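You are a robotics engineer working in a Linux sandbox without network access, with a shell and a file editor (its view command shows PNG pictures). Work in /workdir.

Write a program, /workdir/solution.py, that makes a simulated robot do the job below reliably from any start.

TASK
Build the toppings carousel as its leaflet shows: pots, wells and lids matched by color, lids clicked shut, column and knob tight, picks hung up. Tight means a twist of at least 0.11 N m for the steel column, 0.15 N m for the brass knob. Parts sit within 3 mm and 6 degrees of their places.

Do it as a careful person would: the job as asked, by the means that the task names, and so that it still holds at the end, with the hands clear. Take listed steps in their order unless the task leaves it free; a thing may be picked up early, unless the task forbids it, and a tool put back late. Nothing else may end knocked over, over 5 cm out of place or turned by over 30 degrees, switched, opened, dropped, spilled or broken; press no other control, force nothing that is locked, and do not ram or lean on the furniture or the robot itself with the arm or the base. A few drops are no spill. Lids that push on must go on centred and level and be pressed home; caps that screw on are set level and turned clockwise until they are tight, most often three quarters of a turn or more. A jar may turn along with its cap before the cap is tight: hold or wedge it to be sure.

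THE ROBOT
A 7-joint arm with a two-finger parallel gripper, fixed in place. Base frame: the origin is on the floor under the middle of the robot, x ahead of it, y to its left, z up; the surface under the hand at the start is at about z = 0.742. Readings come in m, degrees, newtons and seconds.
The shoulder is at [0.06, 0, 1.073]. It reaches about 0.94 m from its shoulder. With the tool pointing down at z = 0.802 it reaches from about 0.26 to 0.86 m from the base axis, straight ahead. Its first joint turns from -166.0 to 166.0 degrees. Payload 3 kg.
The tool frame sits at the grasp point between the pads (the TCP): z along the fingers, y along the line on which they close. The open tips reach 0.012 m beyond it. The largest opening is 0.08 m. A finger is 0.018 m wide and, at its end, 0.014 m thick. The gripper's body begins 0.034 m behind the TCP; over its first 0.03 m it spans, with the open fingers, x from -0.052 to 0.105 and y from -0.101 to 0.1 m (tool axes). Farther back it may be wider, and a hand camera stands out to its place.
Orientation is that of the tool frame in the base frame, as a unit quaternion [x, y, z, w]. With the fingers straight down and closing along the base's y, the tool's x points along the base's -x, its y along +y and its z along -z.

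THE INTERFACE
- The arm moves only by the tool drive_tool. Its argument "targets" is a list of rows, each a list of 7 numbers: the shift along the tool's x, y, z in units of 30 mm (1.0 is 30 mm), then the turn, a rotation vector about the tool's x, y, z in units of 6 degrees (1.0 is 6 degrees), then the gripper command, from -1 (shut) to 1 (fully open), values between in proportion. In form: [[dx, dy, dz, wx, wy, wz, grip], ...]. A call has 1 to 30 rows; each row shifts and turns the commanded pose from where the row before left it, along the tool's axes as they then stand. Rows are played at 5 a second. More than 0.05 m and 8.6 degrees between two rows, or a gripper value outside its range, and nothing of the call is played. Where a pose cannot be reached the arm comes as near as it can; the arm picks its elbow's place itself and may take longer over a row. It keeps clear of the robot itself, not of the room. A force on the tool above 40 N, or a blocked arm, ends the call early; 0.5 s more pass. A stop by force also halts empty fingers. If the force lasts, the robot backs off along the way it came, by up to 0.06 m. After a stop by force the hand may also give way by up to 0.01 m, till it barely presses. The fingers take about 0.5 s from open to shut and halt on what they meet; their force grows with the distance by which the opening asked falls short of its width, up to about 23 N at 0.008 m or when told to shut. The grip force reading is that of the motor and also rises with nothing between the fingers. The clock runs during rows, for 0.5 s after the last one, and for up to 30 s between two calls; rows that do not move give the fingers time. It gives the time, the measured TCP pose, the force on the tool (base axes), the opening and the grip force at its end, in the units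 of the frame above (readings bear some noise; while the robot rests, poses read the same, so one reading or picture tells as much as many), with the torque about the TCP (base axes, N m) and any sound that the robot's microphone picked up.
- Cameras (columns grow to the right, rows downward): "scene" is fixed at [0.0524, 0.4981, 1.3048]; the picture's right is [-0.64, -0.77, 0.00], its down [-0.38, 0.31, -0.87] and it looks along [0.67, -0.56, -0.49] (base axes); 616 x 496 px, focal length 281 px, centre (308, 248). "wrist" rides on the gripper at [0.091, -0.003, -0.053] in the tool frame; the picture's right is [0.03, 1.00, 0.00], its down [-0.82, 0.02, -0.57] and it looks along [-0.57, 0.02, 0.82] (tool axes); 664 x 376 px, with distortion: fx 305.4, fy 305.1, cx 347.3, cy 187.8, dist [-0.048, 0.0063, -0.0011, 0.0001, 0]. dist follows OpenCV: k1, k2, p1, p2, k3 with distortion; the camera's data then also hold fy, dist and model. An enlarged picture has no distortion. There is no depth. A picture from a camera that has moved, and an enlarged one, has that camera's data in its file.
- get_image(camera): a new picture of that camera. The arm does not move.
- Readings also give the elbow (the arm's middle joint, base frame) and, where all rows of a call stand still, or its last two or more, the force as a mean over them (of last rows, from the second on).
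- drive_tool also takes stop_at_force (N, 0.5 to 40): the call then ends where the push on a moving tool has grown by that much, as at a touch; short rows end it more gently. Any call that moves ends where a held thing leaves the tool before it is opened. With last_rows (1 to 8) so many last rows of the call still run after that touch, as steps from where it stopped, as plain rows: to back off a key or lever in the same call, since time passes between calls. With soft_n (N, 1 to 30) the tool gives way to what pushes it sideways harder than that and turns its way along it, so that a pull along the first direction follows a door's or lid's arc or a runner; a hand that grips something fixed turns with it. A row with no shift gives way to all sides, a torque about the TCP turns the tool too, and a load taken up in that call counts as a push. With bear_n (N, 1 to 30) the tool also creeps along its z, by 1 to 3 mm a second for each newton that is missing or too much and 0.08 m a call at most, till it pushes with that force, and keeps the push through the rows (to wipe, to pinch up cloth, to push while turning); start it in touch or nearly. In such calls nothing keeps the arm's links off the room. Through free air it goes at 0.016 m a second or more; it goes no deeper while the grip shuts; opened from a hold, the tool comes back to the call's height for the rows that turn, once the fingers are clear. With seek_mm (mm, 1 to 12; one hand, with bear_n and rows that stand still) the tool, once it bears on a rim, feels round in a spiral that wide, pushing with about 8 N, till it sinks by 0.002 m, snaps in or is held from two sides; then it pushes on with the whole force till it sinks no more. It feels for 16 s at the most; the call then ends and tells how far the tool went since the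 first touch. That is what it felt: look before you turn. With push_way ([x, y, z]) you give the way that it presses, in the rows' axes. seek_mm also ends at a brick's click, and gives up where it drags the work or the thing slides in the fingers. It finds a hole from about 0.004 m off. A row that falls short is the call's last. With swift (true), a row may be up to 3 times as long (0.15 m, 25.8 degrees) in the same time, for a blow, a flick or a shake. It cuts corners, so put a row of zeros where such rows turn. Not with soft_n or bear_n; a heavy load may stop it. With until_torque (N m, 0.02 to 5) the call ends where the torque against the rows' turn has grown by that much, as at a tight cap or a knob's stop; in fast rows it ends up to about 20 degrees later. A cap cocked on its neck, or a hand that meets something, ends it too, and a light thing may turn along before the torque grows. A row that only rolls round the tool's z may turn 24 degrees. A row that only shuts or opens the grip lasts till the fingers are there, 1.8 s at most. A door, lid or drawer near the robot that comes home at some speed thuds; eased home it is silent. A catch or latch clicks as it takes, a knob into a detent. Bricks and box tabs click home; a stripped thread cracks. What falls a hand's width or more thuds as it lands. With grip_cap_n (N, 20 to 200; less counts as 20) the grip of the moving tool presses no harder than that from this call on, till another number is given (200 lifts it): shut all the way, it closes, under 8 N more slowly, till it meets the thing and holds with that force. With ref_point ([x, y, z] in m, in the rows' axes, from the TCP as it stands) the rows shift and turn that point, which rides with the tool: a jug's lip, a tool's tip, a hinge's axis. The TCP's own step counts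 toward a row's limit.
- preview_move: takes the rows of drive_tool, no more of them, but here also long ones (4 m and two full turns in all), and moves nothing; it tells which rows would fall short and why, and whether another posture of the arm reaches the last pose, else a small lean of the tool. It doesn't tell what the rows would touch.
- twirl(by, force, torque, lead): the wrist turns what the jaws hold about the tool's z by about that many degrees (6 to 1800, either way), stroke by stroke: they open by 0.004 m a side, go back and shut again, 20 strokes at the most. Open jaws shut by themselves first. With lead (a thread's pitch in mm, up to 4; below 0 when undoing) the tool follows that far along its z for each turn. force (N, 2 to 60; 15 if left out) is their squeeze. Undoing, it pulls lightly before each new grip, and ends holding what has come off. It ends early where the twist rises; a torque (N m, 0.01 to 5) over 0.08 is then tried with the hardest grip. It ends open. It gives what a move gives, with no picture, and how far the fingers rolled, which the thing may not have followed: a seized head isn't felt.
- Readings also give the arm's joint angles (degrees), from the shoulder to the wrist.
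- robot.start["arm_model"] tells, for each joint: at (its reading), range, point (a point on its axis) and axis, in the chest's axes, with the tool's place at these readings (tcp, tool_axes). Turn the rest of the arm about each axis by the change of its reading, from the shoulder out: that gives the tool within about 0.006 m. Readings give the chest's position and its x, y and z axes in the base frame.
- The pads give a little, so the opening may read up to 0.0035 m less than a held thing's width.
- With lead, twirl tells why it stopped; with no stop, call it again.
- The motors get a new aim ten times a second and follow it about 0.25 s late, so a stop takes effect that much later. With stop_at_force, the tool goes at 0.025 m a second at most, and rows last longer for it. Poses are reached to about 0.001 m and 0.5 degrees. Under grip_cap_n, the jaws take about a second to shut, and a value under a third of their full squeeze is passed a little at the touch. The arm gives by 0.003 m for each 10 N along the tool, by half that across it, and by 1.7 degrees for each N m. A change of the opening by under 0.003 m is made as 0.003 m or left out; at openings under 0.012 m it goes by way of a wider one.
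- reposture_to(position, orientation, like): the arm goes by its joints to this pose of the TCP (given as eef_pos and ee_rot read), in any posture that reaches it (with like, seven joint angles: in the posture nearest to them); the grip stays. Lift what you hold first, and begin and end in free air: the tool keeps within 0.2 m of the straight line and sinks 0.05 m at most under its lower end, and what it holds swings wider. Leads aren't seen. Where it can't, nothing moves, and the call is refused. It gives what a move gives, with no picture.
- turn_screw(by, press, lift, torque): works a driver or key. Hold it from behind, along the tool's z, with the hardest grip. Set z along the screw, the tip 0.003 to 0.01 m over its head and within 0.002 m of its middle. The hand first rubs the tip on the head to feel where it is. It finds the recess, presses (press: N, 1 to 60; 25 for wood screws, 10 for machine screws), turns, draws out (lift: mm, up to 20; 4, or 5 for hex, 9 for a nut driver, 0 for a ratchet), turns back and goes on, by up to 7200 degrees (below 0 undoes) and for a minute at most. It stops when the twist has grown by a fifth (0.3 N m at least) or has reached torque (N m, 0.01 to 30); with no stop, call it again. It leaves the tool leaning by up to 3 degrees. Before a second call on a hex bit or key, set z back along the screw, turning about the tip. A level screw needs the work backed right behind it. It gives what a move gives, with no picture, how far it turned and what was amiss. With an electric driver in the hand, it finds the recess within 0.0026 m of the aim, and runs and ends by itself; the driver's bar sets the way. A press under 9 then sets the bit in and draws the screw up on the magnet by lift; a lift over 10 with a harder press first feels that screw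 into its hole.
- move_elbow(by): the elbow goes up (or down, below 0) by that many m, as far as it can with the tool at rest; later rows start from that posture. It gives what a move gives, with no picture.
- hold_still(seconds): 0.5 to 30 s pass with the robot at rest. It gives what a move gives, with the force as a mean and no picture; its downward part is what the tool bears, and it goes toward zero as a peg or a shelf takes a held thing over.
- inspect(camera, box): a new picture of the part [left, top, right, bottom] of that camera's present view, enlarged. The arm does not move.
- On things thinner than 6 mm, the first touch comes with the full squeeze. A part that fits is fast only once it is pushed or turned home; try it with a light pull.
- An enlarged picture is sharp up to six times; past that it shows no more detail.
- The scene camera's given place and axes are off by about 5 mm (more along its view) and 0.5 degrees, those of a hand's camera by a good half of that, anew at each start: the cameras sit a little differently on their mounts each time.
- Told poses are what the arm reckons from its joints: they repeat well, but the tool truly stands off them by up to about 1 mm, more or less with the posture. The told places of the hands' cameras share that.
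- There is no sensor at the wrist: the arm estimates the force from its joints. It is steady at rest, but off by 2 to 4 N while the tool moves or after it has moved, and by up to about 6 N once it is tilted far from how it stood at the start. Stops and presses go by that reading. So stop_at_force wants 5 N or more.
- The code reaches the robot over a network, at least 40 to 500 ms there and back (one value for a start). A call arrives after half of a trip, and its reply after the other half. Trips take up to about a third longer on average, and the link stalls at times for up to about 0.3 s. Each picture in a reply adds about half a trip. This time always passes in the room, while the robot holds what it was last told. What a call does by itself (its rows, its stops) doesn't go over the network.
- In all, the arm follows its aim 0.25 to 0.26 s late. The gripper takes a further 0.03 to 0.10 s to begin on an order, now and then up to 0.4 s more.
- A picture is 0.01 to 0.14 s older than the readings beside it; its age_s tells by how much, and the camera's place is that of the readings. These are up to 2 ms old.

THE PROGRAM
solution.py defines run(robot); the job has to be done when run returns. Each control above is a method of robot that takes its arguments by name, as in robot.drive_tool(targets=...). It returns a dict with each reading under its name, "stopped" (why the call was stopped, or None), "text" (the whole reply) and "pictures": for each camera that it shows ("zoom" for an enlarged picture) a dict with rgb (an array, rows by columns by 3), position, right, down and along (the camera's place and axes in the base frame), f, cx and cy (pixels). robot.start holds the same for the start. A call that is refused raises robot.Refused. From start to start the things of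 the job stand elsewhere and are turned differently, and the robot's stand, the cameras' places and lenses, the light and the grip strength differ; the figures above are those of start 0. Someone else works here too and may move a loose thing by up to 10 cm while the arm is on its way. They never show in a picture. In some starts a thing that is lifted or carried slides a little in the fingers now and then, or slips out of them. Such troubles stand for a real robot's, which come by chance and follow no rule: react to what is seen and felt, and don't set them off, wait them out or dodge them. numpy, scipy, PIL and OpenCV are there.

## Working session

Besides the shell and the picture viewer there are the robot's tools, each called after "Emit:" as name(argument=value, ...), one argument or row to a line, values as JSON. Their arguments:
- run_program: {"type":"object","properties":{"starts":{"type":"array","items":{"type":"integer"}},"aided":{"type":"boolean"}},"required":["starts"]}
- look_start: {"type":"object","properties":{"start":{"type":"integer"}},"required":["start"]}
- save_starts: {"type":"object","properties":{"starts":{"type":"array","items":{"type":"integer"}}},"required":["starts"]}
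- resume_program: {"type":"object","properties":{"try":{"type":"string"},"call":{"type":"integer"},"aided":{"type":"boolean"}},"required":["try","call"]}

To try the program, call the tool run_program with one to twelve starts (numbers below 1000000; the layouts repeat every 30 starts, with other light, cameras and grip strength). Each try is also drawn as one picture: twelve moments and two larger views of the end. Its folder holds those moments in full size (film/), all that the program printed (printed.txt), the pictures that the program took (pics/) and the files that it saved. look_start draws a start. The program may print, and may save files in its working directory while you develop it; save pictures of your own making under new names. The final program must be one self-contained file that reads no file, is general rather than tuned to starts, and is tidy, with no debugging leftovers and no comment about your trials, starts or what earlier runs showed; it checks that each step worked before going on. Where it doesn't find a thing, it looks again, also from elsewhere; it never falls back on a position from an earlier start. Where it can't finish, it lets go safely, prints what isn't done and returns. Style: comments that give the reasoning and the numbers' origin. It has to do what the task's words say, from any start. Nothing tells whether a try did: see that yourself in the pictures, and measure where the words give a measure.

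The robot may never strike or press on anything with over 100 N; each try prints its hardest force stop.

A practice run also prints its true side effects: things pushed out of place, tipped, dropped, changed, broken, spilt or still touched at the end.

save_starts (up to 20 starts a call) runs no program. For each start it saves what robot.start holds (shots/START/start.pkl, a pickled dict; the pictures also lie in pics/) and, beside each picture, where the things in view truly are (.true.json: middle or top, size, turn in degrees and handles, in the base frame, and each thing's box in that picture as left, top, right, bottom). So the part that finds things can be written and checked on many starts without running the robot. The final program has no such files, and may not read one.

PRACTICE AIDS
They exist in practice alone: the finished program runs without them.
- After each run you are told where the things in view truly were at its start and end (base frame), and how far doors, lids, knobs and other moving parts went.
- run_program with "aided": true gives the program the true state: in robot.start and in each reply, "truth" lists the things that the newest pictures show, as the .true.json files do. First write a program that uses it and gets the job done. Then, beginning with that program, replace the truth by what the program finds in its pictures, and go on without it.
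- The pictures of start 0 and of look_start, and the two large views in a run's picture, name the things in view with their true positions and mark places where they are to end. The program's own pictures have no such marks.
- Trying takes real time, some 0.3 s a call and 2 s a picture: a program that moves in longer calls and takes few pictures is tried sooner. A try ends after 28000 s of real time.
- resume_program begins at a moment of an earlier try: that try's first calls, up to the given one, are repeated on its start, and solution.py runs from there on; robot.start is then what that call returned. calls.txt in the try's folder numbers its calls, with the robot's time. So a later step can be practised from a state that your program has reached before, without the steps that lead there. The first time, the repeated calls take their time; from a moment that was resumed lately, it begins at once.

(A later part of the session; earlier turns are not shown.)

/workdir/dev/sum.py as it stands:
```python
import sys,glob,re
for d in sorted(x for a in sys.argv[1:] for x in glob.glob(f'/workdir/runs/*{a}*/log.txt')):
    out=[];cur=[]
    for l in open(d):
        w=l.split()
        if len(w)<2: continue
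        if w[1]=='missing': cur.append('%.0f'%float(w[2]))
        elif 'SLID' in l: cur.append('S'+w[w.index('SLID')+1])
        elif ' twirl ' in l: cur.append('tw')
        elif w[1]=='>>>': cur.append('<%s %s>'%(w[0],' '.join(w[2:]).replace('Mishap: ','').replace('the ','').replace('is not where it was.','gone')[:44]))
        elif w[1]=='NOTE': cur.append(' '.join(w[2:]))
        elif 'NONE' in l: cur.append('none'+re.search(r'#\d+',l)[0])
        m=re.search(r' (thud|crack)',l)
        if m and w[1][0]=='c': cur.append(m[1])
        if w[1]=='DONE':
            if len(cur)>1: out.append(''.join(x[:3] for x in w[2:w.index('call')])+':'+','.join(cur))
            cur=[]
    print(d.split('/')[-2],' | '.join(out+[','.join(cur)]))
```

Emit:
run_program(
  starts=[64,70,76,80,85,86,87,88],
  aided=true,
)

```text
start 64: the program ran to its end; ended at 1824 s after 953 calls; force stops 0; side effects: carousel pick is still touched; picture: runs/018_start64/film.png
truly, at the start (base frame, m): carousel base middle [0.668, 0.137, 0.774], turned -90.0 degrees; brass ring middle [0.758, -0.009, 0.745], turned 41.0 degrees; bamboo turntable middle [0.819, 0.357, 0.755], turned -84.0 degrees; pick hanger middle [0.616, -0.077, 0.747], turned -176.0 degrees; red topping pot middle [0.664, 0.344, 0.764], turned 121.0 degrees; blue topping pot middle [0.583, 0.298, 0.764], turned 72.0 degrees; green topping pot middle [0.544, 0.247, 0.764], turned -132.0 degrees; yellow topping pot middle [0.691, 0.435, 0.764], turned -29.0 degrees; purple topping pot middle [0.522, 0.331, 0.764], turned 67.0 degrees; fruit pick middle [0.807, -0.114, 0.787], turned -138.0 degrees; fruit pick middle [0.792, -0.155, 0.787], turned -47.0 degrees; fruit pick middle [0.777, -0.197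, 0.787], turned 161.0 degrees; steel column middle [0.835, 0.076, 0.794], turned 107.0 degrees; brass knob middle [0.764, 0.167, 0.751], turned -139.0 degrees; red pot lid middle [0.604, 0.0, 0.746], turned -106.0 degrees; blue pot lid middle [0.622, -0.211, 0.746], turned -172.0 degrees
truly, at the end (base frame, m): bamboo turntable middle [0.669, 0.136, 0.783], turned -75.0 degrees; pick hanger middle [0.669, 0.138, 0.891], turned -146.0 degrees; red topping pot middle [0.611, 0.121, 0.798], turned 121.0 degrees; blue topping pot middle [0.662, 0.086, 0.799], turned 34.0 degrees; yellow topping pot middle [0.705, 0.184, 0.798], turned 89.0 degrees; purple topping pot middle [0.637, 0.186, 0.798], turned 8.0 degrees; fruit pick middle [0.69, 0.139, 0.882], turned 117.0 degrees; fruit pick middle [0.66, 0.116, 1.213], turned 159.0 degrees; fruit pick middle [0.658, 0.156, 0.882], turned -32.0 degrees; steel column middle [0.669, 0.137, 0.854], turned -123.0 degrees; brass knob middle [0.669, 0.137, 0.911], turned 25.0 degrees; red pot lid middle [0.611, 0.121, 0.821], turned -88.0 degrees; blue pot lid middle [0.648, 0.104, 0.805], turned -136.0 degrees; green pot lid middle [0.699, 0.143, 0.814], turned -135.0 degrees; yellow pot lid middle [0.705, 0.184, 0.821], turned -168.0 degrees; purple pot lid middle [0.637, 0.186, 0.821], turned -104.0 degrees
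1824 >>> Not done: third pick.

start 70: the program ran to its end; ended at 1641 s after 816 calls; force stops 1, the hardest at 40 N; side effects: none; picture: runs/018_start70/film.png
truly, at the start (base frame, m): carousel base middle [0.549, 0.121, 0.779], turned 80.0 degrees; brass ring middle [0.609, -0.072, 0.751], turned 127.0 degrees; bamboo turntable middle [0.747, 0.279, 0.761], turned -78.0 degrees; pick hanger middle [0.672, -0.243, 0.753], turned 85.0 degrees; red topping pot middle [0.421, 0.313, 0.77], turned -150.0 degrees; blue topping pot middle [0.457, 0.14, 0.77], turned -67.0 degrees; green topping pot middle [0.401, 0.25, 0.77], turned 69.0 degrees; yellow topping pot middle [0.604, 0.319, 0.77], turned -155.0 degrees; purple topping pot middle [0.583, 0.251, 0.77], turned 81.0 degrees; fruit pick middle [0.781, -0.106, 0.792], turned 0.0 degrees; fruit pick middle [0.788, -0.149, 0.792], turned -153.0 degrees; fruit pick middle [0.795, -0.192, 0.792], turned -170.0 degrees; steel column middle [0.661, 0.108, 0.799], turned 85.0 degrees; brass knob middle [0.741, 0.144, 0.757], turned 172.0 degrees; red pot lid middle [0.379, -0.266, 0.752], turned 103.0 degrees; blue pot lid middle [0.499, -0.249, 0.752], turned 169.0 degrees
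truly, at the end (base frame, m): bamboo turntable middle [0.549, 0.12, 0.788], turned -100.0 degrees; pick hanger middle [0.55, 0.122, 0.893], turned 113.0 degrees; red topping pot middle [0.493, 0.132, 0.802], turned -152.0 degrees; blue topping pot middle [0.521, 0.071, 0.802], turned -23.0 degrees; green topping pot middle [0.588, 0.079, 0.802], turned 178.0 degrees; yellow topping pot middle [0.601, 0.146, 0.802], turned -160.0 degrees; purple topping pot middle [0.542, 0.179, 0.802], turned 69.0 degrees; fruit pick middle [0.533, 0.134, 0.884], turned 65.0 degrees; fruit pick middle [0.57, 0.13, 0.884], turned -22.0 degrees; fruit pick middle [0.547, 0.1, 0.884], turned -95.0 degrees; steel column middle [0.549, 0.122, 0.857], turned -167.0 degrees; brass knob middle [0.549, 0.122, 0.912], turned -169.0 degrees; red pot lid middle [0.493, 0.132, 0.826], turned 157.0 degrees; blue pot lid middle [0.521, 0.071, 0.825], turned -148.0 degrees; green pot lid middle [0.588, 0.079, 0.825], turned -59.0 degrees; yellow pot lid middle [0.601, 0.146, 0.825], turned 61.0 degrees
1641 >>> The carousel is built.

start 76: the program ran to its end; ended at 1396 s after 839 calls; force stops 1, the hardest at 40 N; side effects: none; picture: runs/018_start76/film.png
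truly, at the start (base frame, m): carousel base middle [0.597, -0.314, 0.774], turned -110.0 degrees; brass ring middle [0.513, -0.369, 0.746], turned 60.0 degrees; bamboo turntable middle [0.896, -0.207, 0.756], turned 136.0 degrees; pick hanger middle [0.41, -0.459, 0.748], turned -109.0 degrees; red topping pot middle [0.777, -0.097, 0.764], turned -88.0 degrees; blue topping pot middle [0.717, -0.109, 0.764], turned -156.0 degrees; green topping pot middle [0.554, -0.057, 0.764], turned -99.0 degrees; yellow topping pot middle [0.758, 0.045, 0.764], turned -180.0 degrees; purple topping pot middle [0.63, -0.155, 0.764], turned 55.0 degrees; fruit pick middle [0.593, -0.484, 0.786], turned 115.0 degrees; fruit pick middle [0.578, -0.523, 0.786], turned -79.0 degrees; fruit pick middle [0.564, -0.562, 0.786], turned -166.0 degrees; steel column middle [0.683, -0.364, 0.792], turned 89.0 degrees; brass knob middle [0.753, -0.349, 0.752], turned 110.0 degrees; red pot lid middle [0.462, -0.648, 0.747], turned -142.0 degrees; blue pot lid middle [0.415, -0.208, 0.747], turned -84.0 degrees
truly, at the end (base frame, m): bamboo turntable middle [0.599, -0.313, 0.782], turned 110.0 degrees; pick hanger middle [0.6, -0.314, 0.883], turned -89.0 degrees; red topping pot middle [0.652, -0.295, 0.796], turned 159.0 degrees; blue topping pot middle [0.598, -0.259, 0.796], turned -142.0 degrees; green topping pot middle [0.547, -0.299, 0.796], turned -63.0 degrees; yellow topping pot middle [0.567, -0.36, 0.796], turned -173.0 degrees; purple topping pot middle [0.633, -0.359, 0.796], turned 139.0 degrees; fruit pick middle [0.611, -0.332, 0.875], turned -174.0 degrees; fruit pick middle [0.61, -0.297, 0.875], turned -69.0 degrees; fruit pick middle [0.579, -0.314, 0.875],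 turned 101.0 degrees; steel column middle [0.6, -0.315, 0.849], turned 99.0 degrees; brass knob middle [0.6, -0.315, 0.902], turned -141.0 degrees; red pot lid middle [0.652, -0.295, 0.817], turned -62.0 degrees; blue pot lid middle [0.598, -0.259, 0.817], turned 152.0 degrees; green pot lid middle [0.547, -0.299, 0.817], turned 106.0 degrees; yellow pot lid middle [0.567, -0.36, 0.817], turned 177.0 degrees
1395 >>> The carousel is built.

start 80: the program ran to its end; ended at 1311 s after 799 calls; force stops 0; side effects: none; picture: runs/018_start80/film.png
truly, at the start (base frame, m): carousel base middle [0.533, 0.16, 0.779], turned -9.0 degrees; brass ring middle [0.575, -0.098, 0.752], turned -68.0 degrees; bamboo turntable middle [0.754, 0.295, 0.761], turned -56.0 degrees; pick hanger middle [0.525, -0.023, 0.754], turned -39.0 degrees; red topping pot middle [0.582, 0.41, 0.77], turned 104.0 degrees; blue topping pot middle [0.581, 0.273, 0.77], turned 75.0 degrees; green topping pot middle [0.39, 0.454, 0.77], turned 95.0 degrees; yellow topping pot middle [0.475, 0.252, 0.77], turned 42.0 degrees; purple topping pot middle [0.509, 0.363, 0.77], turned 77.0 degrees; fruit pick middle [0.776, -0.055, 0.791], turned 133.0 degrees; fruit pick middle [0.764, -0.095, 0.791], turned -114.0 degrees; fruit pick middle [0.751, -0.135, 0.791], turned -73.0 degrees; steel column middle [0.75, 0.091, 0.798], turned 120.0 degrees; brass knob middle [0.63, 0.054, 0.757], turned 87.0 degrees; red pot lid middle [0.618, -0.047, 0.752], turned 105.0 degrees; blue pot lid middle [0.587, -0.245, 0.752], turned 43.0 degrees
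truly, at the end (base frame, m): bamboo turntable middle [0.533, 0.16, 0.787], turned -83.0 degrees; pick hanger middle [0.533, 0.161, 0.888], turned -61.0 degrees; red topping pot middle [0.479, 0.153, 0.801], turned 39.0 degrees; blue topping pot middle [0.523, 0.107, 0.801], turned 111.0 degrees; green topping pot middle [0.582, 0.134, 0.801], turned 128.0 degrees; yellow topping pot middle [0.574, 0.198, 0.801], turned 76.0 degrees; purple topping pot middle [0.51, 0.21, 0.801], turned 169.0 degrees; fruit pick middle [0.533, 0.18, 0.88], turned -123.0 degrees; fruit pick middle [0.549, 0.151, 0.88], turned -41.0 degrees; fruit pick middle [0.514, 0.151, 0.88], turned -26.0 degrees; steel column middle [0.533, 0.161, 0.854], turned -50.0 degrees; brass knob middle [0.533, 0.161, 0.907], turned 101.0 degrees; red pot lid middle [0.479, 0.153, 0.823], turned 144.0 degrees; blue pot lid middle [0.523, 0.107, 0.823], turned 23.0 degrees; green pot lid middle [0.582, 0.134, 0.823], turned 111.0 degrees; yellow pot lid middle [0.574, 0.198, 0.823], turned -49.0 degrees
1311 >>> The carousel is built.

start 85: the program ran to its end; ended at 1009 s after 628 calls; force stops 0; side effects: none; picture: runs/018_start85/film.png
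truly, at the start (base frame, m): carousel base middle [0.65, 0.213, 0.778], turned 179.0 degrees; brass ring middle [0.755, -0.073, 0.747], turned 131.0 degrees; bamboo turntable middle [0.752, 0.548, 0.757], turned -79.0 degrees; pick hanger middle [0.577, 0.017, 0.749], turned -105.0 degrees; red topping pot middle [0.501, 0.446, 0.767], turned -101.0 degrees; blue topping pot middle [0.399, 0.335, 0.767], turned 100.0 degrees; green topping pot middle [0.548, 0.619, 0.767], turned 103.0 degrees; yellow topping pot middle [0.361, 0.444, 0.767], turned 179.0 degrees; purple topping pot middle [0.591, 0.433, 0.767], turned 94.0 degrees; fruit pick middle [0.78, 0.107, 0.791], turned -18.0 degrees; fruit pick middle [0.759, 0.064, 0.791], turned -7.0 degrees; fruit pick middle [0.739, 0.022, 0.791], turned -132.0 degrees; steel column middle [0.776, 0.233, 0.799], turned 79.0 degrees; brass knob middle [0.819, 0.258, 0.753], turned 146.0 degrees; red pot lid middle [0.552, 0.268, 0.748], turned 68.0 degrees; blue pot lid middle [0.901, -0.009, 0.748], turned -78.0 degrees
truly, at the end (base frame, m): bamboo turntable middle [0.649, 0.212, 0.787], turned -122.0 degrees; pick hanger middle [0.651, 0.213, 0.901], turned -41.0 degrees; red topping pot middle [0.596, 0.245, 0.802], turned 150.0 degrees; blue topping pot middle [0.602, 0.172, 0.802], turned 105.0 degrees; green topping pot middle [0.673, 0.155, 0.802], turned 135.0 degrees; yellow topping pot middle [0.711, 0.217, 0.802], turned -147.0 degrees; purple topping pot middle [0.664, 0.273, 0.802], turned 66.0 degrees; fruit pick middle [0.78, 0.107, 0.791], turned -18.0 degrees; fruit pick middle [0.759, 0.064, 0.791], turned -7.0 degrees; fruit pick middle [0.739, 0.022, 0.791], turned -132.0 degrees; steel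 column middle [0.65, 0.213, 0.862], turned 12.0 degrees; brass knob middle [0.819, 0.258, 0.753], turned 146.0 degrees; red pot lid middle [0.596, 0.245, 0.827], turned -103.0 degrees; blue pot lid middle [0.602, 0.172, 0.827], turned -53.0 degrees; green pot lid middle [0.673, 0.155, 0.827], turned 129.0 degrees; yellow pot lid middle [0.711, 0.217, 0.827], turned 124.0 degrees
1009 >>> Not done: knob, first pick, second pick, third pick.

start 86: the program ran to its end; ended at 995 s after 613 calls; force stops 0; side effects: none; picture: runs/018_start86/film.png
truly, at the start (base frame, m): carousel base middle [0.716, 0.108, 0.772], turned 169.0 degrees; brass ring middle [0.497, 0.027, 0.742], turned -126.0 degrees; bamboo turntable middle [0.789, 0.332, 0.752], turned -51.0 degrees; pick hanger middle [0.513, 0.132, 0.744], turned 24.0 degrees; red topping pot middle [0.618, 0.293, 0.762], turned -73.0 degrees; blue topping pot middle [0.517, 0.224, 0.762], turned 56.0 degrees; green topping pot middle [0.568, 0.327, 0.762], turned 168.0 degrees; yellow topping pot middle [0.428, 0.192, 0.762], turned 169.0 degrees; purple topping pot middle [0.618, 0.439, 0.762], turned 64.0 degrees; fruit pick middle [0.809, -0.145, 0.786], turned 91.0 degrees; fruit pick middle [0.791, -0.188, 0.786], turned -174.0 degrees; fruit pick middle [0.772, -0.23, 0.786], turned -165.0 degrees; steel column middle [0.811, 0.111, 0.793], turned 78.0 degrees; brass knob middle [0.857, 0.158, 0.748], turned 13.0 degrees; red pot lid middle [0.445, -0.142, 0.743], turned 156.0 degrees; blue pot lid middle [0.699, -0.019, 0.743], turned -26.0 degrees
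truly, at the end (base frame, m): bamboo turntable middle [0.716, 0.107, 0.781], turned -71.0 degrees; pick hanger middle [0.717, 0.108, 0.894], turned 15.0 degrees; red topping pot middle [0.659, 0.088, 0.797], turned -80.0 degrees; blue topping pot middle [0.716, 0.047, 0.797], turned 158.0 degrees; green topping pot middle [0.774, 0.088, 0.797], turned -103.0 degrees; yellow topping pot middle [0.751, 0.159, 0.797], turned -12.0 degrees; purple topping pot middle [0.679, 0.157, 0.797], turned 34.0 degrees; fruit pick middle [0.809, -0.145, 0.786], turned 91.0 degrees; fruit pick middle [0.791, -0.188, 0.786], turned -174.0 degrees; fruit pick middle [0.772, -0.23, 0.786], turned -165.0 degrees; steel column middle [0.716, 0.108, 0.855], turned -141.0 degrees; brass knob middle [0.857, 0.158, 0.748], turned 13.0 degrees; red pot lid middle [0.659, 0.088, 0.821], turned -171.0 degrees; blue pot lid middle [0.716, 0.047, 0.821], turned -161.0 degrees; green pot lid middle [0.774, 0.088, 0.821], turned 89.0 degrees; yellow pot lid middle [0.751, 0.159, 0.821], turned 165.0 degrees
 995 >>> Not done: knob, first pick, second pick, third pick.

start 87: the program ran to its end; ended at 1323 s after 798 calls; force stops 0; side effects: none; picture: runs/018_start87/film.png
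truly, at the start (base frame, m): carousel base middle [0.662, 0.289, 0.774], turned 5.0 degrees; brass ring middle [0.536, 0.342, 0.746], turned 137.0 degrees; bamboo turntable middle [0.785, 0.474, 0.756], turned -105.0 degrees; pick hanger middle [0.646, 0.163, 0.748], turned 103.0 degrees; red topping pot middle [0.508, 0.526, 0.764], turned 25.0 degrees; blue topping pot middle [0.495, 0.405, 0.764], turned 158.0 degrees; green topping pot middle [0.563, 0.674, 0.764], turned 65.0 degrees; yellow topping pot middle [0.619, 0.564, 0.764], turned 176.0 degrees; purple topping pot middle [0.614, 0.42, 0.764], turned 48.0 degrees; fruit pick middle [0.758, 0.014, 0.786], turned -24.0 degrees; fruit pick middle [0.754, -0.028, 0.786], turned -69.0 degrees; fruit pick middle [0.751, -0.07, 0.786], turned -43.0 degrees; steel column middle [0.869, 0.281, 0.793], turned 54.0 degrees; brass knob middle [0.828, 0.267, 0.752], turned 138.0 degrees; red pot lid middle [0.485, -0.032, 0.747], turned -94.0 degrees; blue pot lid middle [0.619, 0.003, 0.747], turned 33.0 degrees
truly, at the end (base frame, m): bamboo turntable middle [0.662, 0.288, 0.782], turned -99.0 degrees; pick hanger middle [0.663, 0.289, 0.885], turned 126.0 degrees; red topping pot middle [0.607, 0.297, 0.796], turned -107.0 degrees; blue topping pot middle [0.636, 0.238, 0.796], turned -160.0 degrees; green topping pot middle [0.702, 0.248, 0.796], turned -178.0 degrees; yellow topping pot middle [0.712, 0.314, 0.796], turned -109.0 degrees; purple topping pot middle [0.652, 0.344, 0.796], turned 126.0 degrees; fruit pick middle [0.678, 0.3, 0.876], turned 108.0 degrees; fruit pick middle [0.665, 0.268, 0.876], turned -78.0 degrees; fruit pick middle [0.644, 0.296, 0.876], turned 24.0 degrees; steel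 column middle [0.663, 0.289, 0.85], turned -82.0 degrees; brass knob middle [0.663, 0.289, 0.904], turned 40.0 degrees; red pot lid middle [0.607, 0.297, 0.818], turned -64.0 degrees; blue pot lid middle [0.636, 0.238, 0.818], turned 93.0 degrees; green pot lid middle [0.702, 0.248, 0.818], turned 11.0 degrees; yellow pot lid middle [0.712, 0.314, 0.818], turned 179.0 degrees
1323 >>> The carousel is built.

start 88: the program ran to its end; ended at 1430 s after 803 calls; force stops 0; side effects: none; picture: runs/018_start88/film.png
truly, at the start (base frame, m): carousel base middle [0.611, 0.283, 0.769], turned -91.0 degrees; brass ring middle [0.443, 0.3, 0.738], turned 15.0 degrees; bamboo turntable middle [0.744, 0.554, 0.749], turned -97.0 degrees; pick hanger middle [0.44, 0.177, 0.74], turned -91.0 degrees; red topping pot middle [0.394, 0.553, 0.758], turned 149.0 degrees; blue topping pot middle [0.566, 0.385, 0.758], turned 110.0 degrees; green topping pot middle [0.471, 0.547, 0.758], turned 129.0 degrees; yellow topping pot middle [0.453, 0.401, 0.758], turned -28.0 degrees; purple topping pot middle [0.554, 0.465, 0.758], turned -54.0 degrees; fruit pick middle [0.766, 0.154, 0.783], turned 66.0 degrees; fruit pick middle [0.798, 0.119, 0.783], turned -108.0 degrees; fruit pick middle [0.83, 0.083, 0.783], turned -71.0 degrees; steel column middle [0.723, 0.243, 0.79], turned 106.0 degrees; brass knob middle [0.698, 0.337, 0.744], turned -179.0 degrees; red pot lid middle [0.369, 0.046, 0.738], turned -13.0 degrees; blue pot lid middle [0.669, 0.017, 0.738], turned 20.0 degrees
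truly, at the end (base frame, m): bamboo turntable middle [0.609, 0.28, 0.778], turned -138.0 degrees; pick hanger middle [0.611, 0.281, 0.895], turned -123.0 degrees; red topping pot middle [0.567, 0.328, 0.794], turned 14.0 degrees; blue topping pot middle [0.552, 0.255, 0.794], turned 104.0 degrees; green topping pot middle [0.616, 0.218, 0.794], turned 123.0 degrees; yellow topping pot middle [0.673, 0.268, 0.794], turned 34.0 degrees; purple topping pot middle [0.642, 0.336, 0.794], turned -27.0 degrees; fruit pick middle [0.633, 0.292, 0.885], turned -167.0 degrees; fruit pick middle [0.59, 0.294, 0.885], turned 178.0 degrees; fruit pick middle [0.609, 0.256, 0.885], turned -17.0 degrees; steel column middle [0.611, 0.281, 0.855], turned 73.0 degrees; brass knob middle [0.611, 0.281, 0.916], turned -173.0 degrees; red pot lid middle [0.567, 0.328, 0.819], turned 146.0 degrees; blue pot lid middle [0.552, 0.255, 0.819], turned 65.0 degrees; green pot lid middle [0.616, 0.218, 0.819], turned 70.0 degrees; yellow pot lid middle [0.673, 0.268, 0.819], turned -27.0 degrees
1430 >>> The carousel is built.
```

```bash
cd /workdir && python3 dev/sum.py 018_
```

```text
018_start64 tur:put-knob0,L22,S1.3,-0 | col:5,caught,tw,T0.00,T0.01,tw,T0.04,T0.28 | redpot:L15,-0 | blupot:L15,-1 | grepot:L15,-0 | yelpot:L15,none#60,<566 yellow pot gone>,L15,-0 | purpot:L15,-0 | redlid:L15,0 | blulid:L15,0 | grelid:L15,1 | yellid:L15,0 | purlid:L15,0 | kno:7,caught,tw,tw,T0.03,T-0.13,tw,T0.02,T0.01,tw,T0.20 | firpic:L30,-0 | secpic:L-40,<1404 arm fell short.>,thud,<1411 arm fell short.>,none#162,<1422 second pick gone>,L-40,<1475 arm fell short.>,thud,<1482 arm fell short.>,none#172,<1494 second pick gone>,L30,5,5,5 | L-40,<1605 arm fell short.>,L-40,none#192,<1622 third pick gone>,<1694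 third pick is not to be seen.>,L-26,none#214,<1804 hanger gone>,<1809 no room to put third pick down.>,<1815 no room to put third pick down.>,<1820 no room to put third pick down.>,<1820 Stopped: third pick failed 7 times.>,<1824 Stopped: no room to put third pick down.>,<1824 Not done: third pick.>
018_start70 rin:43,10 | tur:put-column0,L15,put-pot0,L15,put-lid0,-0,STALE purple pot [-55. -4. 1.] | col:6,caught,tw,T-0.02,T-0.02,tw,T0.04,T0.15 | redpot:L15,-1,STALE purple pot [-55. -4. 1.] | blupot:L15,-0 | grepot:L15,-0,STALE purple pot [-56. -6. 1.] | yelpot:L15,0 | purpot:L15,none#78,<707 purple pot gone>,L12,-0 | redlid:L15,0 | blulid:L15,0 | grelid:L15,0 | yellid:L15,0 | purlid:L15,0 | kno:7,caught,tw,T0.02,T0.02,tw,T0.01,T-0.01,tw,T0.17 | secpic:L-22,-0 | thipic:L12,-0 | <1641 The carousel is built.>
018_start76 tur:put-column0,L30,10,S8.8,0 | col:5,caught,tw,T-0.03,T-0.02,tw,T0.18 | redpot:L15,0 | blupot:L15,-0 | grepot:L15,-0 | yelpot:L15,-0 | purpot:L15,-0 | redlid:L15,1 | blulid:L15,1 | grelid:L15,1 | yellid:L15,1 | purlid:L15,1 | kno:8,caught,tw,tw,T-0.01,T-0.01,tw,T0.06,T0.08,T-0.04,T-0.04,T-0.02,T-0.00,T0.00,T0.01,T0.01,T-0.01,tw,T0.20 | <1395 The carousel is built.>
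018_start80 rin:32,S2.3,12 | tur:L15,put-pot0,-0 | col:4,caught,<232 arm fell short.>,tw,T-0.02,T-0.02,tw,T0.14 | redpot:L15,0 | blupot:L15,-1 | grepot:L15,-0 | yelpot:L15,-1 | purpot:L15,-0 | redlid:L15,1 | blulid:L15,none#89,<636 blue lid gone>,L15,-2 | grelid:L30,-0 | yellid:L15,0 | purlid:L15,S2.9,-2 | kno:6,caught,tw,T-0.01,T-0.00,tw,T0.21 | thipic:S5.5,49,49,49,49,49,49,49,49,S3.6,50,S6.6,-1 | <1311 The carousel is built.>
018_start85 tur:L15,put-lid0,L15,put-lid0,L-40,1 | col:5,caught,tw,T0.05,T-0.00,tw,T0.10,T0.19 | redpot:L15,-0 | blupot:L15,-1 | grepot:L15,-0 | yelpot:L15,-0 | purpot:L15,-0 | redlid:L15,0 | blulid:L15,0 | grelid:L15,0 | yellid:L15,0 | purlid:L22,0 | <947 no way to knob.>,<958 no way to knob.>,<966 no way to knob.>,<974 no way to knob.>,<982 no way to knob.>,<991 no way to knob.>,<999 no way to knob.>,<999 Stopped: knob failed 7 times.>,<1009 Not done: knob, first pick, second pick, thi>
018_start86 rin:none#2,<110 ring gone>,10 | tur:put-column0,L15,put-lid0,L12,-0 | col:4,caught,tw,T0.00,T-0.01,tw,T0.14 | redpot:L15,-1 | blupot:L15,-0 | grepot:L15,-1 | yelpot:L15,-0 | purpot:L15,0 | redlid:L15,1 | blulid:L15,-0 | grelid:L15,-0 | yellid:L15,0 | <931 no way to knob.>,<942 no way to knob.>,<950 no way to knob.>,<959 no way to knob.>,<968 no way to knob.>,<977 no way to knob.>,<985 no way to knob.>,<985 Stopped: knob failed 7 times.>,<995 Not done: knob, first pick, second pick, thi>
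018_start87 rin:36,S4.6,10 | tur:put-hanger0,L30,S2.8,8,S4.8,-1 | col:L22,put-column0,4,caught,<267 arm fell short.>,tw,T-0.03,T-0.04,tw,T0.17 | redpot:L15,-0 | blupot:L15,-1 | grepot:L15,-0 | yelpot:L15,S10.3,S1.0,1 | purpot:L15,0 | redlid:L15,-1 | blulid:L15,0 | grelid:L15,0 | yellid:L15,0 | purlid:L15,1 | han:27,1 | kno:L12,put-knob0,8,caught,tw,tw,T0.08,T-0.02,T0.01,T0.02,T0.02,T0.18,none#154 | thipic:L12,-0 | <1323 The carousel is built.>
018_start88 tur:put-column0,L15,put-pot0,L15,put-lid0,put-knob0,L-40,<242 arm fell short.>,L-40,0 | col:5,caught,tw,T0.01,T-0.01,tw,T0.40 | redpot:L15,-1 | blupot:L15,-1 | grepot:L15,-0 | yelpot:L15,S1.2,S1.3,1 | purpot:L15,-0 | redlid:L15,0 | blulid:L15,0 | grelid:L15,-1 | yellid:L15,0 | purlid:L15,1 | kno:7,caught,tw,tw,T-0.02,T0.01,tw,T0.15,T0.15,T0.25 | <1430 The carousel is built.>
```

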